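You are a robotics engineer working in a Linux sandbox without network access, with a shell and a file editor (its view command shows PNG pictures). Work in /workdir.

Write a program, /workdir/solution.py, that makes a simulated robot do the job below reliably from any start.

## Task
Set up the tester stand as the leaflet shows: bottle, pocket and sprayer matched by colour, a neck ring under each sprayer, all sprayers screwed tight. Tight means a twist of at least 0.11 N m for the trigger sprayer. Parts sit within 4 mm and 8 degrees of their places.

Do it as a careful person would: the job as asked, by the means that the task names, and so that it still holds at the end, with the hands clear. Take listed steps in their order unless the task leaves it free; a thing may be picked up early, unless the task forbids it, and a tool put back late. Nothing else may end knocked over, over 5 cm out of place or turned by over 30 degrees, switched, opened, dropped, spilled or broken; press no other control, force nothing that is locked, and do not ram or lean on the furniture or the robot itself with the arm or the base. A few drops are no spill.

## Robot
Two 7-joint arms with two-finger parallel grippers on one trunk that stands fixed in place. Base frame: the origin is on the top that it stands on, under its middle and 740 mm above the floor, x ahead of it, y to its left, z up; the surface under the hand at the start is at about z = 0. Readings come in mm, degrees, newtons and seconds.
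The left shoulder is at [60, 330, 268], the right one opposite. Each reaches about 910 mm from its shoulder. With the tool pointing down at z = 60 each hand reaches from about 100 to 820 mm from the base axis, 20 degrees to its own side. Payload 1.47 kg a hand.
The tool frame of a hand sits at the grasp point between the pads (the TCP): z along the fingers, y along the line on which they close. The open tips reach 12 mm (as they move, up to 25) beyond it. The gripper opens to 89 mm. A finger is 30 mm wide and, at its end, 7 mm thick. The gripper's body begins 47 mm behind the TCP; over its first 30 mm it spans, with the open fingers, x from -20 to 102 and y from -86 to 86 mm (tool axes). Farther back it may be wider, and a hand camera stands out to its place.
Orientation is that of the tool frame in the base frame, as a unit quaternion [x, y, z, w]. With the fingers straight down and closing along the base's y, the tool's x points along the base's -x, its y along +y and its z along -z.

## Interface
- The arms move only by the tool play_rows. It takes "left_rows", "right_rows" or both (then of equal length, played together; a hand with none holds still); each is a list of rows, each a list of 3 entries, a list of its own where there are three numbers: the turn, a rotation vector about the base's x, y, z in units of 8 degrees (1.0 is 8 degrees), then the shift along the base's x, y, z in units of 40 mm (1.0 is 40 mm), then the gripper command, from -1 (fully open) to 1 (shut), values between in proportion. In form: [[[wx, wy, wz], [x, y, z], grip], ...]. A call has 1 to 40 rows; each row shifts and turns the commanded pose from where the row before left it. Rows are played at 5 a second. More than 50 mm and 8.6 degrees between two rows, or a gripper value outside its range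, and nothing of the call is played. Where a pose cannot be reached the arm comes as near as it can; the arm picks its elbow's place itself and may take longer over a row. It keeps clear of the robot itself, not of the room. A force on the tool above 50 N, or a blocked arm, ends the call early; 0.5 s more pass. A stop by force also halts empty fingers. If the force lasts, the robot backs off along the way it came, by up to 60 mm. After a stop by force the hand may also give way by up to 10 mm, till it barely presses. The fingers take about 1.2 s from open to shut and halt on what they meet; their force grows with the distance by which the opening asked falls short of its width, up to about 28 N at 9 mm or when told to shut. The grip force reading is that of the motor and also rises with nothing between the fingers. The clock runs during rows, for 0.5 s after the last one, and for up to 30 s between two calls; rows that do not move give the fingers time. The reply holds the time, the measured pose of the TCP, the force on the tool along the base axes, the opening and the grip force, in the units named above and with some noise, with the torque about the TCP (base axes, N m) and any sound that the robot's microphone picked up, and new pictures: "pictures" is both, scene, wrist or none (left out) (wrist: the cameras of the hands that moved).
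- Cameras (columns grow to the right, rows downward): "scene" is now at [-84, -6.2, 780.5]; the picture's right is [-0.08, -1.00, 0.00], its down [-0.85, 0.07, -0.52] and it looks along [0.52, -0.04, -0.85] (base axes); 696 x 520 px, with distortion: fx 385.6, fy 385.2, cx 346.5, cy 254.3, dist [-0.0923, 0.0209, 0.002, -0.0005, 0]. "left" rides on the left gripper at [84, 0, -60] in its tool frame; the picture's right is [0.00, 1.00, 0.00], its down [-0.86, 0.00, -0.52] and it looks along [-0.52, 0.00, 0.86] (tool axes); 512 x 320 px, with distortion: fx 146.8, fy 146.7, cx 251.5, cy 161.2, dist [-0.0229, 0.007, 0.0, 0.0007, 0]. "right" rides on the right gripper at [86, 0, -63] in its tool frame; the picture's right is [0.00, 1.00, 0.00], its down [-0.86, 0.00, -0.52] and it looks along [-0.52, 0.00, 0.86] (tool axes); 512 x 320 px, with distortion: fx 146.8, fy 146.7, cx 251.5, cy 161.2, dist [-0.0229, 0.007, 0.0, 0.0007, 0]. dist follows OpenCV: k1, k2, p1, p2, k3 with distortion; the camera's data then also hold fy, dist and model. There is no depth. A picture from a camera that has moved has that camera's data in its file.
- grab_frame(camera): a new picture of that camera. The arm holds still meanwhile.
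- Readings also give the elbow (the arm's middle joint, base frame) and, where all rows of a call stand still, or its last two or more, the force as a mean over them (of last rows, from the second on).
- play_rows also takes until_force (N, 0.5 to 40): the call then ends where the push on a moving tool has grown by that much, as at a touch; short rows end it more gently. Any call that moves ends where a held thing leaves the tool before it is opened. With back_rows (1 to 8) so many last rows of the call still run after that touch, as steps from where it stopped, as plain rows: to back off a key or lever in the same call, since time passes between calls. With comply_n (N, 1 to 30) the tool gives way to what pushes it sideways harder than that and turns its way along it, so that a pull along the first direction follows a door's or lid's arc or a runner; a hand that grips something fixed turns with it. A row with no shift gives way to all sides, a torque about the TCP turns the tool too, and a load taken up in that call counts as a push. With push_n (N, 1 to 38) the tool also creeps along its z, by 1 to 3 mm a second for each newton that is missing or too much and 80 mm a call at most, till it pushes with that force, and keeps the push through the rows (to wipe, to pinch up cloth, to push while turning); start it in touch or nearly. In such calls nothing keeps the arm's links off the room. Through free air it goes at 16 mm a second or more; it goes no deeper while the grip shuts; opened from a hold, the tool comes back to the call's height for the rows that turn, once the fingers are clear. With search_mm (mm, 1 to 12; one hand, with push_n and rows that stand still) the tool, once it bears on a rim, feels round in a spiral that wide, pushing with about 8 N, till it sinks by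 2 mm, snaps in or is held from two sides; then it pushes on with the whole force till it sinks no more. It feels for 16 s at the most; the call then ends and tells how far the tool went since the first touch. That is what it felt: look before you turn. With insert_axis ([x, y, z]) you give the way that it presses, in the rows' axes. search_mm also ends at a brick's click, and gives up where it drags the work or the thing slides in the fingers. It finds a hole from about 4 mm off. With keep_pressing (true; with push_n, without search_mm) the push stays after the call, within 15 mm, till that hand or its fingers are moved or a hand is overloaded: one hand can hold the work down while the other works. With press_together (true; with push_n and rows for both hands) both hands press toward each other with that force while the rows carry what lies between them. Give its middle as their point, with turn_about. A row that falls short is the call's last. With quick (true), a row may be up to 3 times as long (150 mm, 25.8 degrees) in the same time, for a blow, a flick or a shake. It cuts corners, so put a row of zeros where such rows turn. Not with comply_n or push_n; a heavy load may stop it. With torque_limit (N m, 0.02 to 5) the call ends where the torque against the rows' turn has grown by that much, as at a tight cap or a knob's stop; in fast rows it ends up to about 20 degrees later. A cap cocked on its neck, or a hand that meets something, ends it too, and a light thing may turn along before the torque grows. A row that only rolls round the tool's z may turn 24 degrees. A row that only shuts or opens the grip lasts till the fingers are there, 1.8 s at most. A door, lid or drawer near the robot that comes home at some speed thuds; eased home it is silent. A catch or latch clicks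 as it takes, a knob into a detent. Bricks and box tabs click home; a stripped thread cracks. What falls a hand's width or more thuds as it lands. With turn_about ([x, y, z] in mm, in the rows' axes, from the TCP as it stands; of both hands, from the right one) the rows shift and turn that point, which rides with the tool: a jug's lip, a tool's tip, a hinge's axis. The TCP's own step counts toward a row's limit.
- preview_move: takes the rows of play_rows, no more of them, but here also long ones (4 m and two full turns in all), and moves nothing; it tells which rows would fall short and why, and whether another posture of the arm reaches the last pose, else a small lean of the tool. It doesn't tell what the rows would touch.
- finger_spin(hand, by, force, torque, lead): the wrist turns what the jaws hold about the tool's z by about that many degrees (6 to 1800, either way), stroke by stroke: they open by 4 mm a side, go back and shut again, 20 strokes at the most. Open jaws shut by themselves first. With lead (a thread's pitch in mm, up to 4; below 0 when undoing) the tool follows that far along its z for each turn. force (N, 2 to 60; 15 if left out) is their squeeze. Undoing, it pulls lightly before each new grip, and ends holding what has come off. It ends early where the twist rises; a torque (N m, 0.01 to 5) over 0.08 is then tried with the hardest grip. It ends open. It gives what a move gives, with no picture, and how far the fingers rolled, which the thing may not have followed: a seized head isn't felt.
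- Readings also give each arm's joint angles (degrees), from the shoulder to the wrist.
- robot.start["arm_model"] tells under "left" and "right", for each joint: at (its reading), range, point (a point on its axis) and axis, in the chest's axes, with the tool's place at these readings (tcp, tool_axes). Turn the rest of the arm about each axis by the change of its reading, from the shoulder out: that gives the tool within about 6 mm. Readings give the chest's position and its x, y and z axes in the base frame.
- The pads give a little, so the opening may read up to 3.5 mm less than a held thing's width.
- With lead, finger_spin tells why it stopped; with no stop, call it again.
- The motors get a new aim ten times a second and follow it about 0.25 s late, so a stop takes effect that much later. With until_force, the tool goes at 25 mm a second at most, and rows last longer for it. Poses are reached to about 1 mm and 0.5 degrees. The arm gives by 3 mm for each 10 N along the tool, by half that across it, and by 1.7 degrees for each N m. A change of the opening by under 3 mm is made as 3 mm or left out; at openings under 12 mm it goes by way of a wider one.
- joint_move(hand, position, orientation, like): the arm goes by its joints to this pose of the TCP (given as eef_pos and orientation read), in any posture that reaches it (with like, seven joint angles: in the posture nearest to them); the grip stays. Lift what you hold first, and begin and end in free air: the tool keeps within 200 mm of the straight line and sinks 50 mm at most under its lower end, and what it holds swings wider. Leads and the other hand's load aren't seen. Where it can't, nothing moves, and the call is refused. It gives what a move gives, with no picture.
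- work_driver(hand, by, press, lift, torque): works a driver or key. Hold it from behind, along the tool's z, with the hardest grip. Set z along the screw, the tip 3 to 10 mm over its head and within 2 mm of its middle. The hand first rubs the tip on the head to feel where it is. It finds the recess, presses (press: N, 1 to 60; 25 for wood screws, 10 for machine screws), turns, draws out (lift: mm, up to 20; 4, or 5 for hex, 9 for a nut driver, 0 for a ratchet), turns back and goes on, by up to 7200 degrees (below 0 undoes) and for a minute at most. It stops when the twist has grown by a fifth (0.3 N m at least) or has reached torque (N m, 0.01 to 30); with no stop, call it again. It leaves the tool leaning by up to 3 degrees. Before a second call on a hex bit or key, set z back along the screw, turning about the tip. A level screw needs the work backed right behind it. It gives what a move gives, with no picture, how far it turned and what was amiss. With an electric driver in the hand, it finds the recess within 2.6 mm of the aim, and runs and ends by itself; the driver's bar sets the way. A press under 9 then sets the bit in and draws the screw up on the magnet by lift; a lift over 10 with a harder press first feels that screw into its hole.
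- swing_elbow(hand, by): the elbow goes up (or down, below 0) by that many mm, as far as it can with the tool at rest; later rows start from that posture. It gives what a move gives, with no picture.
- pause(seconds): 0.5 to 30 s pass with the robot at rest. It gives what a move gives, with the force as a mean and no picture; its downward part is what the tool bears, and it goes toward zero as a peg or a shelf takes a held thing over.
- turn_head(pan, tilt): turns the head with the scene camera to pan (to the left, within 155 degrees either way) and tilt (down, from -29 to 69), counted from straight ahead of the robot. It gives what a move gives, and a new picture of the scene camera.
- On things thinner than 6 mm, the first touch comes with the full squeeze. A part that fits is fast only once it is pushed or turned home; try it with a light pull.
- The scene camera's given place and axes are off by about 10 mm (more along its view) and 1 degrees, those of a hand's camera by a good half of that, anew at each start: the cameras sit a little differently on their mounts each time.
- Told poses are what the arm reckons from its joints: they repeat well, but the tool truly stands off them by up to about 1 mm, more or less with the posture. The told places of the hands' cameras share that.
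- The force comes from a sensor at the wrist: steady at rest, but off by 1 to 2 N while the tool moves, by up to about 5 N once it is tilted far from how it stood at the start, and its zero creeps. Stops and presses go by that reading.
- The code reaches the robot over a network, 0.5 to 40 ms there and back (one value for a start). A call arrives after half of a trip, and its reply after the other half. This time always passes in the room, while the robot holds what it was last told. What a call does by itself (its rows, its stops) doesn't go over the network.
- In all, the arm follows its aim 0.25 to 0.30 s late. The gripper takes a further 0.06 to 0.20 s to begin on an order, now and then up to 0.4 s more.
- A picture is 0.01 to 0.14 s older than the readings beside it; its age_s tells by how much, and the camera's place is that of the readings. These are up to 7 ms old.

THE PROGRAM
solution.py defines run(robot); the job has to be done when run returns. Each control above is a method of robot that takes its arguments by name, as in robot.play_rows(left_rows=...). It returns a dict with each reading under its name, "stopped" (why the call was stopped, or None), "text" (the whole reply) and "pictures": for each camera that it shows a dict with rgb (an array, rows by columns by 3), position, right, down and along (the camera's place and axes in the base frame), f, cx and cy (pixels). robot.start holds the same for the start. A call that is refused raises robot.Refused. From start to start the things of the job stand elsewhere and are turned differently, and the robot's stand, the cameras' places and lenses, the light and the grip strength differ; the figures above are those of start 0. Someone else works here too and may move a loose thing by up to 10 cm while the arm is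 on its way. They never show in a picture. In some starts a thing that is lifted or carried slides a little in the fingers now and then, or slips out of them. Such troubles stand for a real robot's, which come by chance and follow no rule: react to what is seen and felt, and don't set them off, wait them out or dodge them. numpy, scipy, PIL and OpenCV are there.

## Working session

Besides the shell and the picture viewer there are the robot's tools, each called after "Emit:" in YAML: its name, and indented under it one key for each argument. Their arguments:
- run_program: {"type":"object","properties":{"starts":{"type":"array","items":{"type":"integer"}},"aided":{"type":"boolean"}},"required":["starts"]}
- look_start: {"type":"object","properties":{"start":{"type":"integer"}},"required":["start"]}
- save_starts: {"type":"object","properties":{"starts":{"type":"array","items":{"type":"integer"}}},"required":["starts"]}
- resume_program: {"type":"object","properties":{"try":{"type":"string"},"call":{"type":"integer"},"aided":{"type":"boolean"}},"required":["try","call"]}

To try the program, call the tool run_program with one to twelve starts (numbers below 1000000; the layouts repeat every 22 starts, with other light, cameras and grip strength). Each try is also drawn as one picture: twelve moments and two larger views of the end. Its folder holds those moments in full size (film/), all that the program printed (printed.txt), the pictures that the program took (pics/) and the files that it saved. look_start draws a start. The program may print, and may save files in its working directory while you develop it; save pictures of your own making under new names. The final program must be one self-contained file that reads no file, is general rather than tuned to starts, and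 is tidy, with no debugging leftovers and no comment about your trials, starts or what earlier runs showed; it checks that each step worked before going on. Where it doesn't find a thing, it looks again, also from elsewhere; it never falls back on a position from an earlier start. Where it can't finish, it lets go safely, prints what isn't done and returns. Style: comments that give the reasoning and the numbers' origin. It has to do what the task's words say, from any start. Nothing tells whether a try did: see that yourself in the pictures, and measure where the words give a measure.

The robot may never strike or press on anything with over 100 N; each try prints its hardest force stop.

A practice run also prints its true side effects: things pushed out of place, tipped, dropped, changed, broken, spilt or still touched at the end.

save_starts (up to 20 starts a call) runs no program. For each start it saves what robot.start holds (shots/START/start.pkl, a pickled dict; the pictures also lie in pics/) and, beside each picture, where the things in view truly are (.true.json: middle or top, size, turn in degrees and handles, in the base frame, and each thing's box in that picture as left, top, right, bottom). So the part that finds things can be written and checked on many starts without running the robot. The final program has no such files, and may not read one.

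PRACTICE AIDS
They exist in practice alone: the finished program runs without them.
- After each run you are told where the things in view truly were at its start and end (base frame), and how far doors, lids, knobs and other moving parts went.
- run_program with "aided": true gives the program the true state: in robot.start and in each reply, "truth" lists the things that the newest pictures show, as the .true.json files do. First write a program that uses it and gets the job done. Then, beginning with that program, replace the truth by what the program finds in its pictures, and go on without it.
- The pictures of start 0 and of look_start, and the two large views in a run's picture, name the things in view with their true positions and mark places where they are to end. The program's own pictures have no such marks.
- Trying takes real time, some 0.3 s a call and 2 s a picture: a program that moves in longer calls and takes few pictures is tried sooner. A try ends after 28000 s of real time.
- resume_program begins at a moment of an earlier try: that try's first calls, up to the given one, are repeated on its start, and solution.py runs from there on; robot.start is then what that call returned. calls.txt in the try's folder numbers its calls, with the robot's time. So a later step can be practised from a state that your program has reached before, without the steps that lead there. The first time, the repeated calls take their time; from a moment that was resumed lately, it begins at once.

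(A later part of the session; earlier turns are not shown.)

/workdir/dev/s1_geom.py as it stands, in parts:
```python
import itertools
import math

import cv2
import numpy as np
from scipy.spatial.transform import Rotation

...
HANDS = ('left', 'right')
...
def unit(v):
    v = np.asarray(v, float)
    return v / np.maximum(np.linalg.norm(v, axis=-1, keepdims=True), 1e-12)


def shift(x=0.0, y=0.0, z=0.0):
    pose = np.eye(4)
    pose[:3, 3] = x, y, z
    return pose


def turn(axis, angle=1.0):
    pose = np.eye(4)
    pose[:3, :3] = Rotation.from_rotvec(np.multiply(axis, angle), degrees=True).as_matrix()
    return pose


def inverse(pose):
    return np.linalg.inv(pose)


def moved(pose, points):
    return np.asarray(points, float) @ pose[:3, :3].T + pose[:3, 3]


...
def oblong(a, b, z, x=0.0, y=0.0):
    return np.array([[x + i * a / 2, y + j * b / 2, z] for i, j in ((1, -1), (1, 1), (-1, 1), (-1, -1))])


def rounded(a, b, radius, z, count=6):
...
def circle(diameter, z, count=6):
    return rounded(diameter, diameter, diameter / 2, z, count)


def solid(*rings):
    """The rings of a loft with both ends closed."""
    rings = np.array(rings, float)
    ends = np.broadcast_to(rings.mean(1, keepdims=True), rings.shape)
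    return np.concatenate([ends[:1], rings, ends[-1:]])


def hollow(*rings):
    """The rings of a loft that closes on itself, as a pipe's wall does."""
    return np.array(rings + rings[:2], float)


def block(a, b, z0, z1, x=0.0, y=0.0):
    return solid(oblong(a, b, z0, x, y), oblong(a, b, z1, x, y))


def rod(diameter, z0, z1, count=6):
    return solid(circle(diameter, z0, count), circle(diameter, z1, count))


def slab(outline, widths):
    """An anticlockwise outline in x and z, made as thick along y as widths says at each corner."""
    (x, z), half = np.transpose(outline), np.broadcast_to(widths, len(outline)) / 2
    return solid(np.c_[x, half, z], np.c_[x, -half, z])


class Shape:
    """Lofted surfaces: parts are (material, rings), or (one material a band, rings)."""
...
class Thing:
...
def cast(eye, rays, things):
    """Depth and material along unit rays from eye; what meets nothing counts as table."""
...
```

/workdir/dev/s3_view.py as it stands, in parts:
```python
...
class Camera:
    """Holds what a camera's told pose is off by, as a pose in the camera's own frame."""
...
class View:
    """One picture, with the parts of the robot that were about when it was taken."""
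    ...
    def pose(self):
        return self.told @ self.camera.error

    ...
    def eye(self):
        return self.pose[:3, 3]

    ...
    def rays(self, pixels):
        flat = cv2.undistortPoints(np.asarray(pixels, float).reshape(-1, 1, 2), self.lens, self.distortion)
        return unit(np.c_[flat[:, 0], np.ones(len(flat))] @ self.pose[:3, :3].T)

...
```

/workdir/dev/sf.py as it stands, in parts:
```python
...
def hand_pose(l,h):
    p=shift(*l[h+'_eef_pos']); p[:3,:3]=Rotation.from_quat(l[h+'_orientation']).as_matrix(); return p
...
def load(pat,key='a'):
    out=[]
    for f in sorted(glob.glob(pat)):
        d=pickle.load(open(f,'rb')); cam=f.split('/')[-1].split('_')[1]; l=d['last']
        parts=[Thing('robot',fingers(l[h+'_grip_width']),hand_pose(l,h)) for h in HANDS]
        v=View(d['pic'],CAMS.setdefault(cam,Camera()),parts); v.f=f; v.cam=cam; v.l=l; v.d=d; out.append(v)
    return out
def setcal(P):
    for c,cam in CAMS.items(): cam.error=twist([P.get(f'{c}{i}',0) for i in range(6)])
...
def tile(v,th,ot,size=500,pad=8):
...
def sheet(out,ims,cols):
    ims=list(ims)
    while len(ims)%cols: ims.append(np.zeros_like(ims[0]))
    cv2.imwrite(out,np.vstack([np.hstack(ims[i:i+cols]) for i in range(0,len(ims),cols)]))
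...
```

View /workdir/v/a.png

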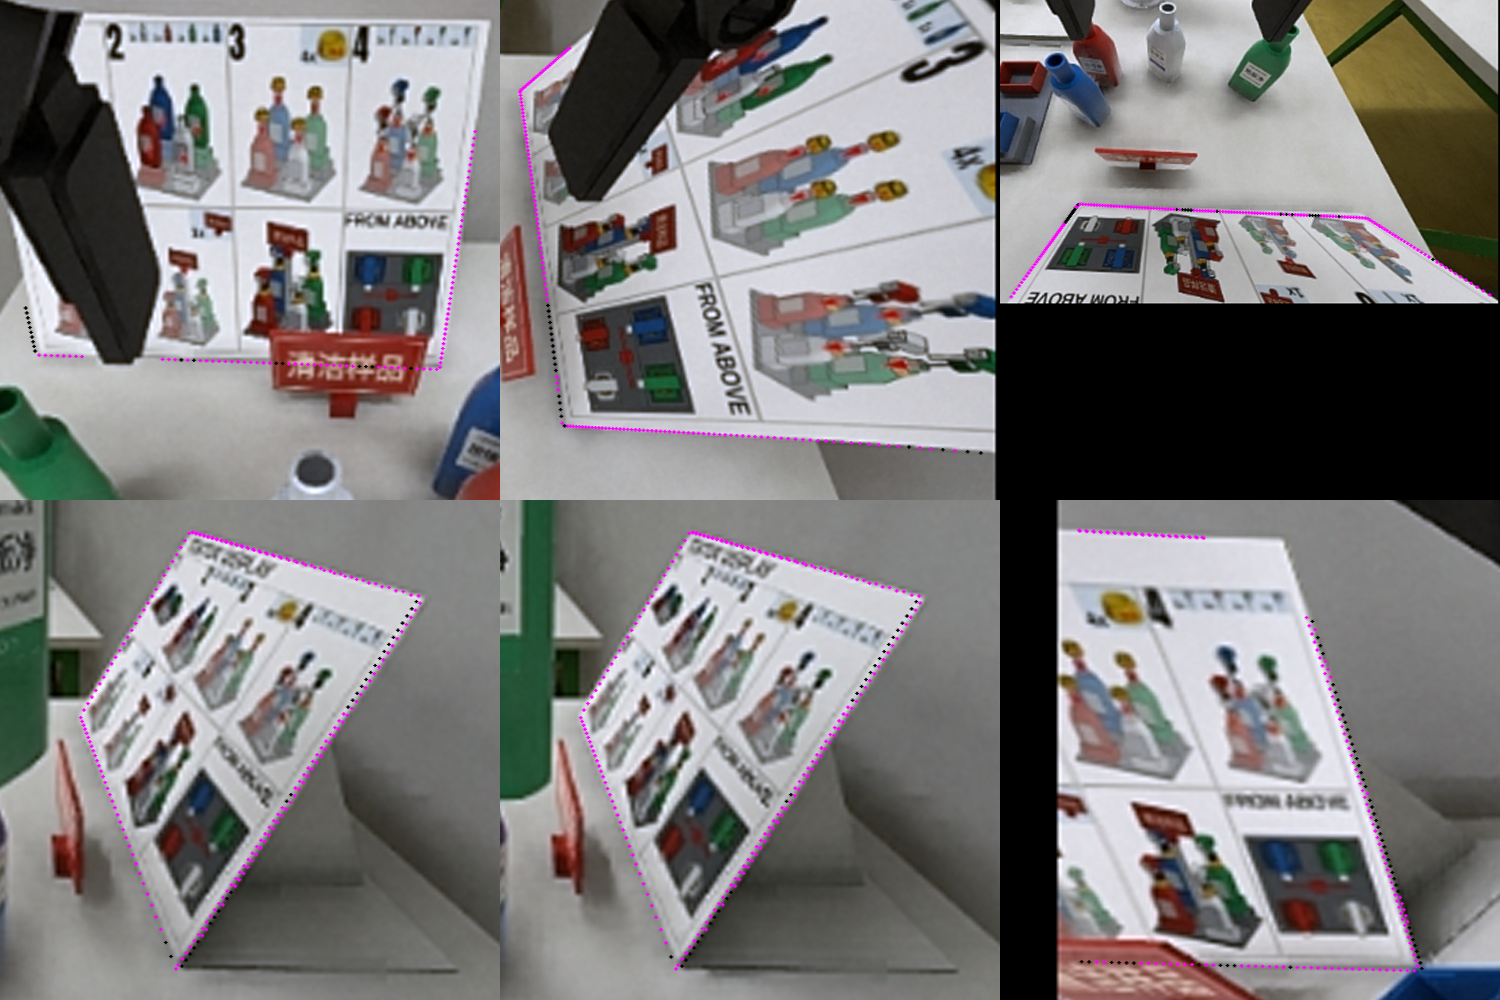

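```bash
cd /workdir/dev && python - <<'EOF'
import pickle,numpy as np
np.set_printoptions(precision=2,suppress=True)
for s in (20,0,7):
    S=pickle.load(open(f'../shots/{s}/start.pkl','rb'))
    print(S['chest position'],S['head pan, tilt'] if 'head pan, tilt' in S else '', S['pictures']['scene']['position'])
    if s==20:
      print(list(S.keys()))
      for h in ('left','right'):
        for k,v in S['arm_model'][h].items(): print(h,k,np.array(v).tolist())
for s in range(22):
    S=pickle.load(open(f'../shots/{s}/start.pkl','rb'))
    print(s,S['chest position'],np.array(S['chest axes'])[0],S['left_eef_pos'],S['right_eef_pos'],S['pictures']['scene']['position'],S['head pan, tilt'],S['arm_model']['left']['point'][1],S['pictures']['left']['f'])
EOF
```

```text
[-0.0, 0.0, 268.1] [7.1, 62.7] [-90.1   8.7 775.1]
['stopped', 'text', 'time', 'left_eef_pos', 'left_orientation', 'left_ft_force', 'left_torque', 'left_grip_width', 'left_grasp_force', 'left_joint angles', 'left_elbow', 'right_eef_pos', 'right_orientation', 'right_ft_force', 'right_torque', 'right_grip_width', 'right_grasp_force', 'right_joint angles', 'right_elbow', 'chest position', 'chest axes', 'head pan, tilt', 'pictures', 'arm_model']
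left at [65.43, -41.9, -25.96, 123.41, -17.02, 95.24, -136.13]
left range [[-175.0, 175.0], [-116.0, 118.0], [-175.0, 175.0], [-3.0, 181.0], [-175.0, 175.0], [-95.0, 178.0], [-175.0, 175.0]]
left point [[60.0, 330.0, 0.0], [60.0, 330.0, 0.0], [-21.4, 507.9, 218.1], [14.2, 485.6, 249.7], [270.8, 270.1, 354.7], [270.8, 270.1, 354.7], [325.5, 217.4, 257.7]]
left axis [[0.0, 0.0, -1.0], [0.9095, 0.4158, 0.0], [0.2776, -0.6073, -0.7444], [0.6822, 0.6702, -0.2924], [-0.7175, 0.6905, -0.0913], [0.6935, 0.7205, -0.0009], [0.0006, 0.0006, 1.0]]
left slides [False, False, False, False, False, False, False]
left tcp [325.4, 217.3, 107.9]
left tool_axes [[-1.0, 0.0007, 0.0006], [0.0007, 1.0, -0.0006], [-0.0006, -0.0006, -1.0]]
right at [45.88, -15.29, -7.91, 118.13, -2.16, 77.03, -141.23]
right range [[-175.0, 175.0], [-116.0, 118.0], [-175.0, 175.0], [-3.0, 181.0], [-175.0, 175.0], [-95.0, 178.0], [-175.0, 175.0]]
right point [[60.0, -330.0, 0.0], [60.0, -330.0, 0.0], [6.2, -385.5, 282.7], [46.3, -354.5, 296.4], [322.1, -137.1, 295.0], [322.1, -137.1, 295.0], [381.4, -89.6, 198.0]]
right axis [[0.0, 0.0, 1.0], [-0.7179, 0.6961, 0.0], [-0.1836, -0.1893, 0.9646], [-0.6186, 0.7849, 0.0363], [0.7603, 0.6096, -0.2245], [-0.6256, 0.7801, -0.0004], [0.0003, -0.0003, -1.0]]
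right slides [False, False, False, False, False, False, False]
right tcp [381.4, -89.6, 48.2]
right tool_axes [[-1.0, 0.0007, -0.0003], [0.0007, 1.0, -0.0003], [0.0003, -0.0003, -1.0]]
[-0.1, 0.1, 267.8] [-4.6, 58.5] [-84.   -6.2 780.5]
[-0.1, 0.0, 268.0] [-3.5, 58.7] [-84.1  -4.6 780.2]
0 [-0.1, 0.1, 267.8] [ 1. -0.  0.] [368.1, 135.2, 363.2] [369.9, -129.0, 372.7] [-84.   -6.2 780.5] [-4.6, 58.5] [60.0, 330.0, 0.0] 146.8
1 [0.1, 0.1, 267.9] [ 1. -0.  0.] [441.0, 139.4, 281.8] [375.6, -270.0, 376.0] [-91.4  -1.8 773.5] [-1.5, 64.0] [60.0, 330.0, 0.0] 146.8
2 [0.1, 0.2, 268.1] [1. 0. 0.] [364.0, 143.7, 322.8] [447.4, -118.7, 270.7] [-85.2   2.7 779.1] [2.1, 59.5] [60.0, 330.0, 0.0] 146.8
3 [-0.0, -0.1, 268.0] [ 1. -0.  0.] [430.7, 170.0, 268.6] [392.0, -247.3, 312.9] [-86.8 -10.9 778.3] [-8.5, 60.1] [60.0, 330.0, 0.0] 146.8
4 [-0.1, 0.1, 268.0] [ 1. -0.  0.] [354.7, 548.7, 362.1] [463.1, 16.6, 345.6] [-91.9  26.1 777.2] [20.9, 60.9] [60.0, 330.0, 0.0] 146.8
5 [-0.1, -0.0, 267.9] [ 1. -0.  0.] [388.4, 252.1, 277.6] [526.9, -86.1, 359.5] [-87.5  -0.4 776.9] [-0.3, 61.2] [60.0, 330.0, 0.0] 146.8
6 [0.0, 0.1, 268.0] [ 1. -0.  0.] [521.1, 414.9, 272.9] [462.5, 17.3, 332.0] [-91.4  14.3 774.8] [11.7, 62.9] [60.0, 330.0, 0.0] 146.8
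7 [-0.1, 0.0, 268.0] [ 1. -0.  0.] [353.1, 169.6, 403.1] [356.8, -161.2, 339.0] [-84.1  -4.6 780.2] [-3.5, 58.7] [60.0, 330.0, 0.0] 146.8
8 [0.2, -0.3, 267.9] [ 1. -0.  0.] [363.0, 145.0, 425.3] [357.9, -158.4, 392.3] [-84.3  -1.4 779.9] [-1.1, 58.9] [60.0, 330.0, 0.0] 146.8
9 [-0.0, -0.2, 268.0] [ 1. -0.  0.] [390.1, 459.0, 328.4] [385.5, 67.2, 367.9] [-92.9  31.1 778.3] [24.9, 60.2] [60.0, 330.0, 0.0] 146.8
10 [-0.0, 0.0, 268.3] [1. 0. 0.] [331.8, 207.9, 403.7] [317.4, -44.1, 397.4] [-92.6   7.4 772.9] [6.3, 64.5] [60.0, 330.0, 0.0] 146.8
11 [0.1, 0.0, 267.9] [1. 0. 0.] [462.7, 11.7, 375.4] [80.8, -729.6, 288.9] [-92.6  -7.1 772.8] [-6.0, 64.6] [60.0, 330.0, 0.0] 146.8
12 [-0.2, 0.0, 268.0] [ 1. -0.  0.] [442.3, 498.7, 317.2] [453.9, 90.6, 290.3] [-96.   32.4 776.2] [26.9, 61.8] [60.0, 330.0, 0.0] 146.8
13 [-0.2, -0.0, 268.0] [ 1. -0.  0.] [384.3, 74.4, 341.1] [308.1, -241.6, 408.9] [-87.9 -14.1 777.8] [-11.1, 60.6] [60.0, 330.0, 0.0] 146.8
14 [-0.1, 0.1, 268.1] [ 1. -0.  0.] [393.2, 506.3, 274.0] [388.1, 48.8, 345.4] [-88.9  12.6 776.6] [10.1, 61.4] [60.0, 330.0, 0.0] 146.8
15 [0.1, -0.0, 268.1] [ 1. -0.  0.] [316.2, 52.4, 373.9] [373.7, -273.4, 330.6] [-90.2  -5.5 774.8] [-4.5, 62.9] [60.0, 330.0, 0.0] 146.8
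16 [-0.0, 0.0, 268.0] [ 1. -0.  0.] [336.5, 199.6, 353.4] [375.8, -110.1, 350.9] [-86.8  -2.2 777.6] [-1.7, 60.7] [60.0, 330.0, 0.0] 146.8
17 [-0.1, -0.1, 268.1] [ 1. -0.  0.] [374.7, 548.6, 335.0] [390.6, 29.5, 290.6] [-93.8  36.1 779.6] [28.6, 59.2] [60.0, 330.0, 0.0] 146.8
18 [0.1, 0.0, 267.9] [ 1. -0.  0.] [380.1, 94.3, 326.8] [340.2, -194.1, 397.1] [-90.    1.2 774.7] [1.0, 63.0] [60.0, 330.0, 0.0] 146.8
19 [-0.2, 0.0, 267.9] [1. 0. 0.] [423.8, 505.1, 355.4] [390.0, 33.2, 324.8] [-93.2  21.  774.7] [17.4, 63.0] [60.0, 330.0, 0.0] 146.8
20 [-0.0, 0.0, 268.1] [ 1. -0.  0.] [325.7, 217.3, 375.9] [381.3, -89.6, 316.2] [-90.1   8.7 775.1] [7.1, 62.7] [60.0, 330.0, 0.0] 146.8
21 [-0.1, 0.0, 267.9] [ 1. -0.  0.] [386.0, 65.1, 338.1] [405.9, -223.7, 290.4] [-88.4  -3.5 776.1] [-2.8, 61.8] [60.0, 330.0, 0.0] 146.8
```

```bash
cd /workdir/dev
python - <<'EOF'
s=open('s1_geom.py').read()
s=s.replace("import itertools\nimport math\n","import functools\nimport itertools\nimport math\n").replace("from scipy.spatial.transform","from scipy.spatial import cKDTree\nfrom scipy.spatial.transform")
s=s.replace('''def slab(outline''','''def ball(radius):
    return solid(*(circle(2 * radius * math.cos(t), radius * math.sin(t), 3) for t in np.linspace(-1.3, 1.3, 6)))


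def slab(outline''')
open('s1_geom.py','w').write(s)
EOF
cat > s2_shapes.py <<'EOF'
from s1_geom import *  #DEV

# ---------------------------------------------------------------- the things
# Sizes are measured from close pictures. Each thing's frame is the one it has on the finished
# stand, whose x runs from the front row to the back row.

SEATS = {'white': (-58, -58, 8), 'red': (-58, 58, 8), 'green': (58, -58, 38), 'blue': (58, 58, 38)}
POCKET_DEPTH, SOCKET_FLOOR, SOCKET_DEPTH = 33.7, 8.0, 36.6
SHOULDER, MOUTH = 126.0, 159.5      # heights on a bottle
TUBE, HEAD_TOP = 108.0, 54.0        # below and above the rim of a sprayer's collar
POST_LENGTH, SIGN_DEPTH = 250.0, 22.0
RACK_TOP, RACK_HOLES = 122.5, (-90, -30, 30, 90)


def pocket(a, b, depth, seat):
    """Walls 3.6 mm thick round an opening of a by b, bevelled inward at the top."""
    return hollow(oblong(a, b, 0), oblong(a + 7.2, b + 7.2, 0), oblong(a + 7.6, b + 7.6, depth),
                  oblong(a, b, depth - 3)) + seat


def stand_shape():
    return Shape(('slate', block(195, 230, 0, 8)), ('slate', block(70, 208, 8, 38, 58.7)),
                 ('steel', pocket(17.4, 17.4, SOCKET_DEPTH, (0, 0, SOCKET_FLOOR))),
                 *((colour, pocket(45.6, 65.9, POCKET_DEPTH, seat)) for colour, seat in SEATS.items()))


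def rack_shape():
    parts = [('steel', block(40, 250, 110.5, RACK_TOP))]
    for y in (-118, 118):
        parts += [('steel', block(40, 13, 4, 110.5, 0, y)), ('steel', block(70, 22, 0, 4, 0, y))]
    parts += [('dark', rod(9.7, RACK_TOP - 1, RACK_TOP + 0.1, 3) + (0, y, 0)) for y in RACK_HOLES]
    return Shape(*parts)


def leaflet_shape():
    """A board that leans back by 29 degrees, with the dark view from above at its lower right."""
    panel = moved(turn(Y, 29), block(2, 84, 20, 100, 0, -153))
    return Shape(('white', slab([(0, 0), (190, 0), (150, 265), (147, 265)], 424)), ('slate', panel))


def bottle_shape(colour):
    body = solid(rounded(39, 60.5, 10, 0), rounded(42, 63.4, 11, 3), rounded(42, 63.4, 11, 95), circle(42, SHOULDER))
    neck = solid(circle(24, SHOULDER), circle(24, MOUTH), circle(18, MOUTH))
    return Shape((colour, body), ([colour] * 3 + ['dark'], neck), ('print', block(43, 39, 52, 91)))


def ring_shape():
    return Shape(('yellow', hollow(circle(33, 0), circle(40.7, 0), circle(34.5, 18), circle(26.3, 18))))


def sprayer_shape(colour):
    head = [(-33.5, 36.6), (-14.6, 29.5), (19.2, 27.7), (29.7, 31.7), (27.6, 43.5), (14.1, HEAD_TOP), (-34, HEAD_TOP)]
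    trigger = [(-28.7, 31), (-32, 8.8), (-40.1, -8.6), (-38, -9.8), (-27.9, 8.4), (-21, 31)]
    return Shape((colour, slab(head, 25.2)), (colour, rod(31.5, 0.5, 16.5)), ('white', rod(18, 16.5, 28, 3)),
                 ('white', rod(4.2, -TUBE, 0.5, 2)), ('white', slab(trigger, 10.5)),
                 ('white', block(12.4, 15.5, 38.2, 52.8, -40.2)))


def post_shape():
    return Shape(('post', block(16, 16, -POST_LENGTH / 2, POST_LENGTH / 2)))


def sign_shape():
    return Shape(('red', block(4.6, 130, 25, 89)), ('red', block(24.7, 24.7, 0, 25)))
EOF
cat > s4_arm.py <<'EOF'
from s1_geom import *  #DEV

# ---------------------------------------------------------------- the robot's build

WIDE = 88.8             # the gripper's full opening
LENS = np.array([85.0, 0.0, -61.0])     # the hand camera's place and line of sight in the tool frame
SIGHT = unit([-0.52, 0.0, 0.86])

# Balls that enclose an arm: (last joint that moves it, middle with all joints at zero and counted
# from the arm's foot, radius). They were sized on the arm's outline in the scene camera.
BALLS = ([(0, (0, 0, z), 56) for z in (10, 60, 110, 160)] + [(0, (0, y, 262), 66) for y in (-42, 42)]
         + [(1, (0, 0, z), 56) for z in (340, 400, 460)] + [(2, (50, y, 555), 62) for y in (-42, 42)]
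         + [(3, (110, 0, 490), 62), (3, (130, 0, 430), 52), (3, (130, 0, 380), 50), (4, (130, 0, 325), 50)]
         + [(4, (130, y, 255), 52) for y in (-28, 28)] + [(4, (130, y, 215), 52) for y in (-32, 32)]
         + [(5, (200, 0, 215), 54), (5, (206, 0, 170), 50), (6, (206, 0, 130), 48)])
FOREARM = 13            # the balls from this one on can swing against the arm's own column


def tip_depth(opening):
    """How far the fingertips stand beyond the TCP: they swing on links 55 mm long."""
    return math.sqrt(55 ** 2 - (opening / 2 - 8.9) ** 2) - 30


@functools.lru_cache(None)
def hand_shape(opening, camera=True):
    """The gripper at a whole number of mm of opening. The camera blocks ways, but never a view."""
    tip, pad = tip_depth(opening), opening / 2
    parts = [solid(rounded(76, 84, 36, -150, 2), rounded(70, 108, 26, -95, 2), rounded(42, 80, 12, -47, 2))]
    for side in (1, -1):
        parts.append(solid(*(oblong(a, outer - inner, tip - back, 0, side * (pad + (inner + outer) / 2))
                             for a, inner, outer, back in ((34, -pad + 30, 42, 84), (34, 6, 42, 62), (32, 0, 20, 40),
                                                           (30, 0, 12, 34), (30, 0, 11, 9), (28, 0, 7, 0)))))
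    if camera:
        parts.append(block(70, 50, -82, -44, 69))
    return Shape(*(('robot', rings) for rings in parts))


@functools.lru_cache(None)
def ball_shape(radius):
    return Shape(('robot', ball(radius)))


class Arm:
    """Kinematics from the robot's own arm model."""

    def __init__(self, hand, start):
        model, chest = start['arm_model'][hand], np.array(start['chest position'])
        self.hand, self.side = hand, 1 if hand == 'left' else -1
        self.reference, self.limits = np.array(model['at']), np.array(model['range'])
        self.points, self.axes = model['point'] + chest, unit(model['axis'])
        self.foot = self.points[0] * (1, 1, 0)
        self.tcp = shift(*(model['tcp'] + chest)) @ turn(Rotation.from_matrix(
            np.transpose(model['tool_axes'])).as_rotvec(degrees=True))
        zero = inverse(self.links(np.zeros(7)))
        self.carrier = np.array([link for link, _, _ in BALLS])
        self.middles = np.array([moved(zero[link], self.foot + middle) for link, middle, _ in BALLS])
        self.radii = np.array([radius for _, _, radius in BALLS], float)
        # Parked, the arm points outward with its hand 400 mm up and its last joint in mid range.
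        self.parked = np.array([-80.0, -12.0, 0.0, 105.0, 0.0, 117.0, 0.0])

    def links(self, joints):
        """How each link has moved from the posture in which the model was given."""
        steps = np.tile(np.eye(4), (7, 1, 1))
        steps[:, :3, :3] = Rotation.from_rotvec(self.axes * np.radians(joints - self.reference)[:, None]).as_matrix()
        steps[:, :3, 3] = self.points - np.einsum('nij,nj->ni', steps[:, :3, :3], self.points)
        return np.array(list(itertools.accumulate(steps, np.matmul)))

    def tool(self, joints):
        return self.links(joints)[6] @ self.tcp

    def balls(self, joints):
        links = self.links(joints)[self.carrier]
        return np.einsum('nij,nj->ni', links[:, :3, :3], self.middles) + links[:, :3, 3]

    def step(self, joints, pose):
        """The joints after a short step to pose, or None. Like the robot, it moves the joints least."""
        for _ in range(6):
            links = self.links(joints)
            tool = links[6] @ self.tcp
            spin = pose[:3, :3] @ tool[:3, :3].T
            # 200 mm count as much as one radian.
            error = np.r_[(pose[:3, 3] - tool[:3, 3]) / 200, (spin - spin.T)[(2, 0, 1), (1, 2, 0)] / 2]
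            if error @ error < 1e-5:
                # Keep 6 degrees from the limits, and keep the elbow from stretching out.
                usable = np.all(np.abs(joints - self.limits.mean(1)) < np.ptp(self.limits, axis=1) / 2 - 6)
                return joints if usable and joints[3] < 150 else None
            axes = np.einsum('nij,nj->ni', links[:, :3, :3], self.axes)
            points = np.einsum('nij,nj->ni', links[:, :3, :3], self.points) + links[:, :3, 3]
            rates = np.c_[np.cross(axes, tool[:3, 3] - points) / 200, axes]
            joints = joints + np.degrees(rates @ np.linalg.solve(rates.T @ rates + 1e-4 * np.eye(6), error))
        return None

    def parts(self, joints, tool, opening, camera=True):
        """The arm and its hand as things."""
        return [Thing('hand', hand_shape(round(opening), camera), tool),
                *(Thing('arm', ball_shape(radius), shift(*middle))
                  for middle, radius in zip(self.balls(joints), self.radii))]
EOF
cat > t1.py <<'EOF'
from sf import *
from s4_arm import *
S=pickle.load(open('../shots/20/start.pkl','rb'))
A={h:Arm(h,S) for h in HANDS}
np.set_printoptions(precision=1,suppress=True)
for h in HANDS:
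    print(A[h].tool(np.zeros(7))[:3], A[h].tool(A[h].parked)[:3])
def over(v,parts,k=1.0):
    W,H=v.size; g=np.stack(np.meshgrid(np.arange(0,W,1.),np.arange(0,H,1.)),-1).reshape(-1,2)
    d=cast(v.eye,v.rays(g),parts)[0].reshape(H,W); m=np.isfinite(d).astype(np.uint8)
    im=np.clip(v.image[:,:,::-1]*190,0,255).astype(np.uint8)
    d=np.where(m,d,5000).astype(np.float32); e=(cv2.dilate(d,np.ones((2,2)))-d)>40
    im[e]=(255,0,255); return cv2.resize(im,None,fx=k,fy=k,interpolation=cv2.INTER_CUBIC)
ims=[]
for s in (20,11):
    S=pickle.load(open(f'../shots/{s}/start.pkl','rb'))
    parts=sum((A[h].parts(np.array(S[h+'_joint angles']),hand_pose(S,h),S[h+'_grip_width'],False) for h in HANDS),[])
    ims.append(over(View(S['pictures']['scene'],Camera(),parts),parts,1.15)[:500,:800])
P=pickle.load(open('P20f.pkl','rb'))
for pat in ('005_start20/snap023*','006_start20/snap014*','005_start20/snap018*','007_start20/snap011*'):
    v=load('/workdir/runs/'+pat)[0]; setcal(P); l=v.l
    parts=sum((A[h].parts(np.array(l[h+'_joint angles']),hand_pose(l,h),l[h+'_grip_width'],False) for h in HANDS),[])
    ims.append(over(v,parts,800/512)[::-1,::-1])
sheet('../v/a.png',ims,2)
EOF
python t1.py
```

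```text
[[  -1.     0.     0.   -40.8]
 [  -0.    -1.     0.   330.1]
 [   0.     0.     1.  1150.5]] [[  0.2   1.   -0.1 108.4]
 [  0.9  -0.2  -0.5 604.8]
 [ -0.5   0.   -0.9 373.4]]
[[  -1.    -0.    -0.   -41. ]
 [   0.    -1.     0.  -330. ]
 [  -0.     0.     1.  1150.5]] [[   0.2   -1.    -0.1  108.4]
 [  -0.9   -0.2    0.5 -604.7]
 [  -0.5   -0.    -0.9  373.4]]
```

View /workdir/v/a.png

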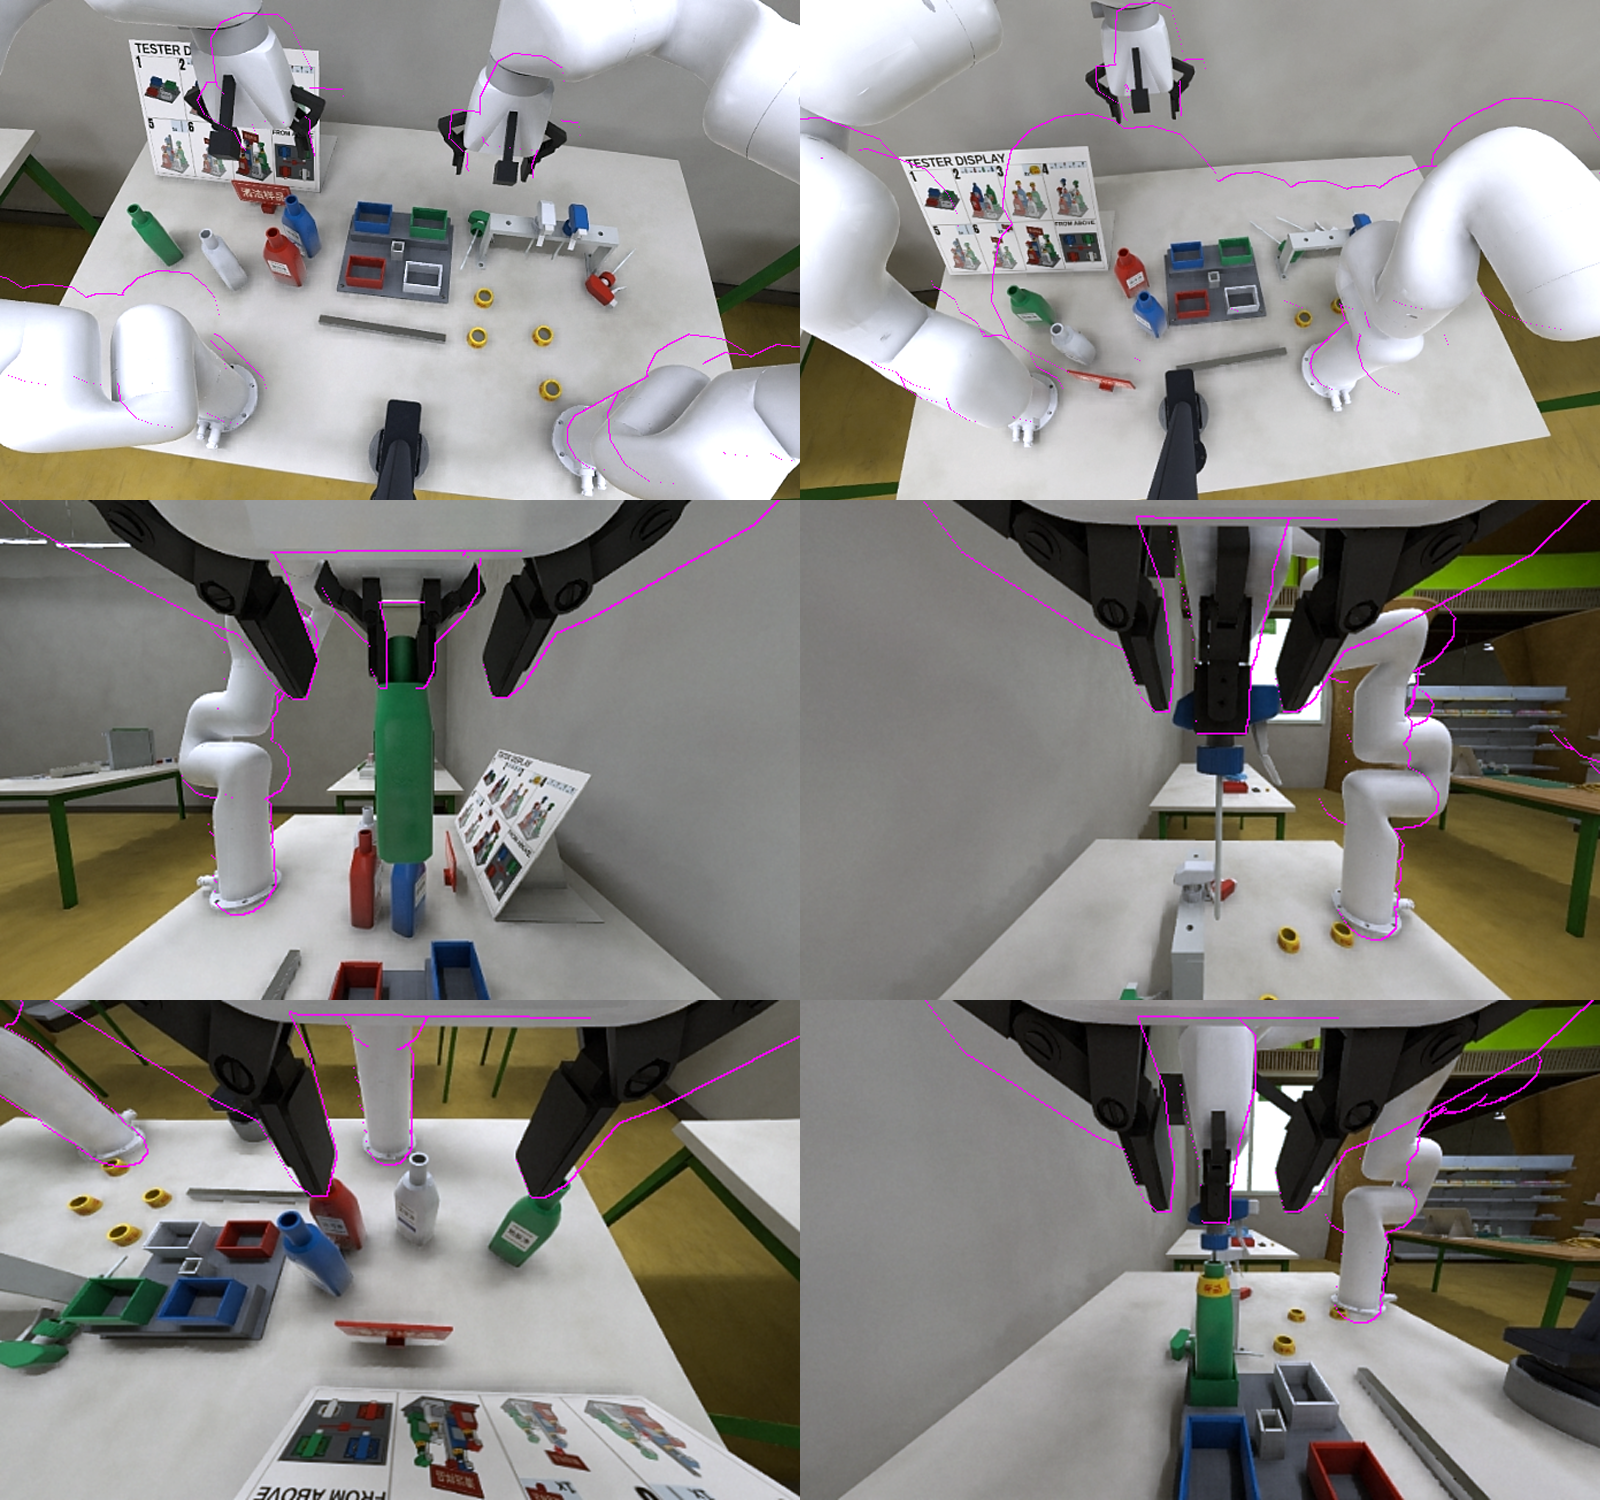

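```bash
cd /workdir/dev && python - <<'EOF'
s=open('s4_arm.py').read()
a=s.index("BALLS = "); b=s.index("FOREARM")
s=s[:a]+'''BALLS = ([(0, (0, 0, z), 55) for z in (10, 55, 100, 145, 190)] + [(0, (0, y, 268), 64) for y in (-60, 0, 60)]
         + [(1, (0, y, 335), 58) for y in (-40, 40)] + [(1, (0, 0, z), 56) for z in (390, 440)]
         + [(2, (15, y, 495), 58) for y in (-25, 25)] + [(2, (52, y, 560), 62) for y in (-55, 0, 55)]
         + [(3, (5, y, 625), 58) for y in (-30, 30)] + [(3, (-25, 0, z), 52) for z in (685, 735, 785)]
         + [(4, (-25, y, z), 52) for y in (-35, 35) for z in (845, 902)]
         + [(5, (-65, 0, 902), 52), (5, (-101, 0, 902), 52), (5, (-101, 0, 950), 50), (6, (-101, 0, 995), 48)])
'''+s[b:]
s=s.replace("FOREARM = 13 ","FOREARM = 22 ").replace("joints[3] < 150","joints[3] > 38")
s=s.replace('''def hand_shape(opening, camera=True):
    """The gripper at a whole number of mm of opening. The camera blocks ways, but never a view."""''','''def hand_shape(opening):
    """The gripper at a whole number of mm of opening, with its camera and the camera's bracket."""''')
s=s.replace('''    if camera:
        parts.append(block(70, 50, -82, -44, 69))
''','''    parts += [block(36, 36, -82, -44, 86), slab([(30, -150), (55, -150), (100, -82), (75, -82)], 20)]
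''').replace(", camera=True","").replace(", camera)",")")
s=s.replace("(34, -pad + 30, 42, 84), (34, 6, 42, 62), (32, 0, 20, 40),","(34, 30 - pad, 42, 84), (34, 6, 42, 62), (34, 0, 26, 42),").replace("rounded(42, 80, 12, -47, 2)","rounded(42, 90, 12, -47, 2)")
s=s.replace("[-80.0, -12.0, 0.0, 105.0, 0.0, 117.0, 0.0]","[-80.0, 10.0, 0.0, 90.0, 0.0, 80.0, 0.0]")
open('s4_arm.py','w').write(s)
s=open('t1.py').read()
s=s.replace(",False)",")").replace("e=(cv2.dilate(d,np.ones((2,2)))-d)>40","e=(cv2.dilate(d,np.ones((3,3)))-d)>100")
open('t1.py','w').write(s)
EOF
python t1.py
```

```text
[[  -1.     0.     0.   -40.8]
 [  -0.    -1.     0.   330.1]
 [   0.     0.     1.  1150.5]] [[  0.2   1.   -0.  151.9]
 [  1.   -0.2  -0.  851.4]
 [ -0.   -0.   -1.  317.5]]
[[  -1.    -0.    -0.   -41. ]
 [   0.    -1.     0.  -330. ]
 [  -0.     0.     1.  1150.5]] [[   0.2   -1.    -0.   151.8]
 [  -1.    -0.2   -0.  -851.4]
 [   0.     0.    -1.   317.6]]
```

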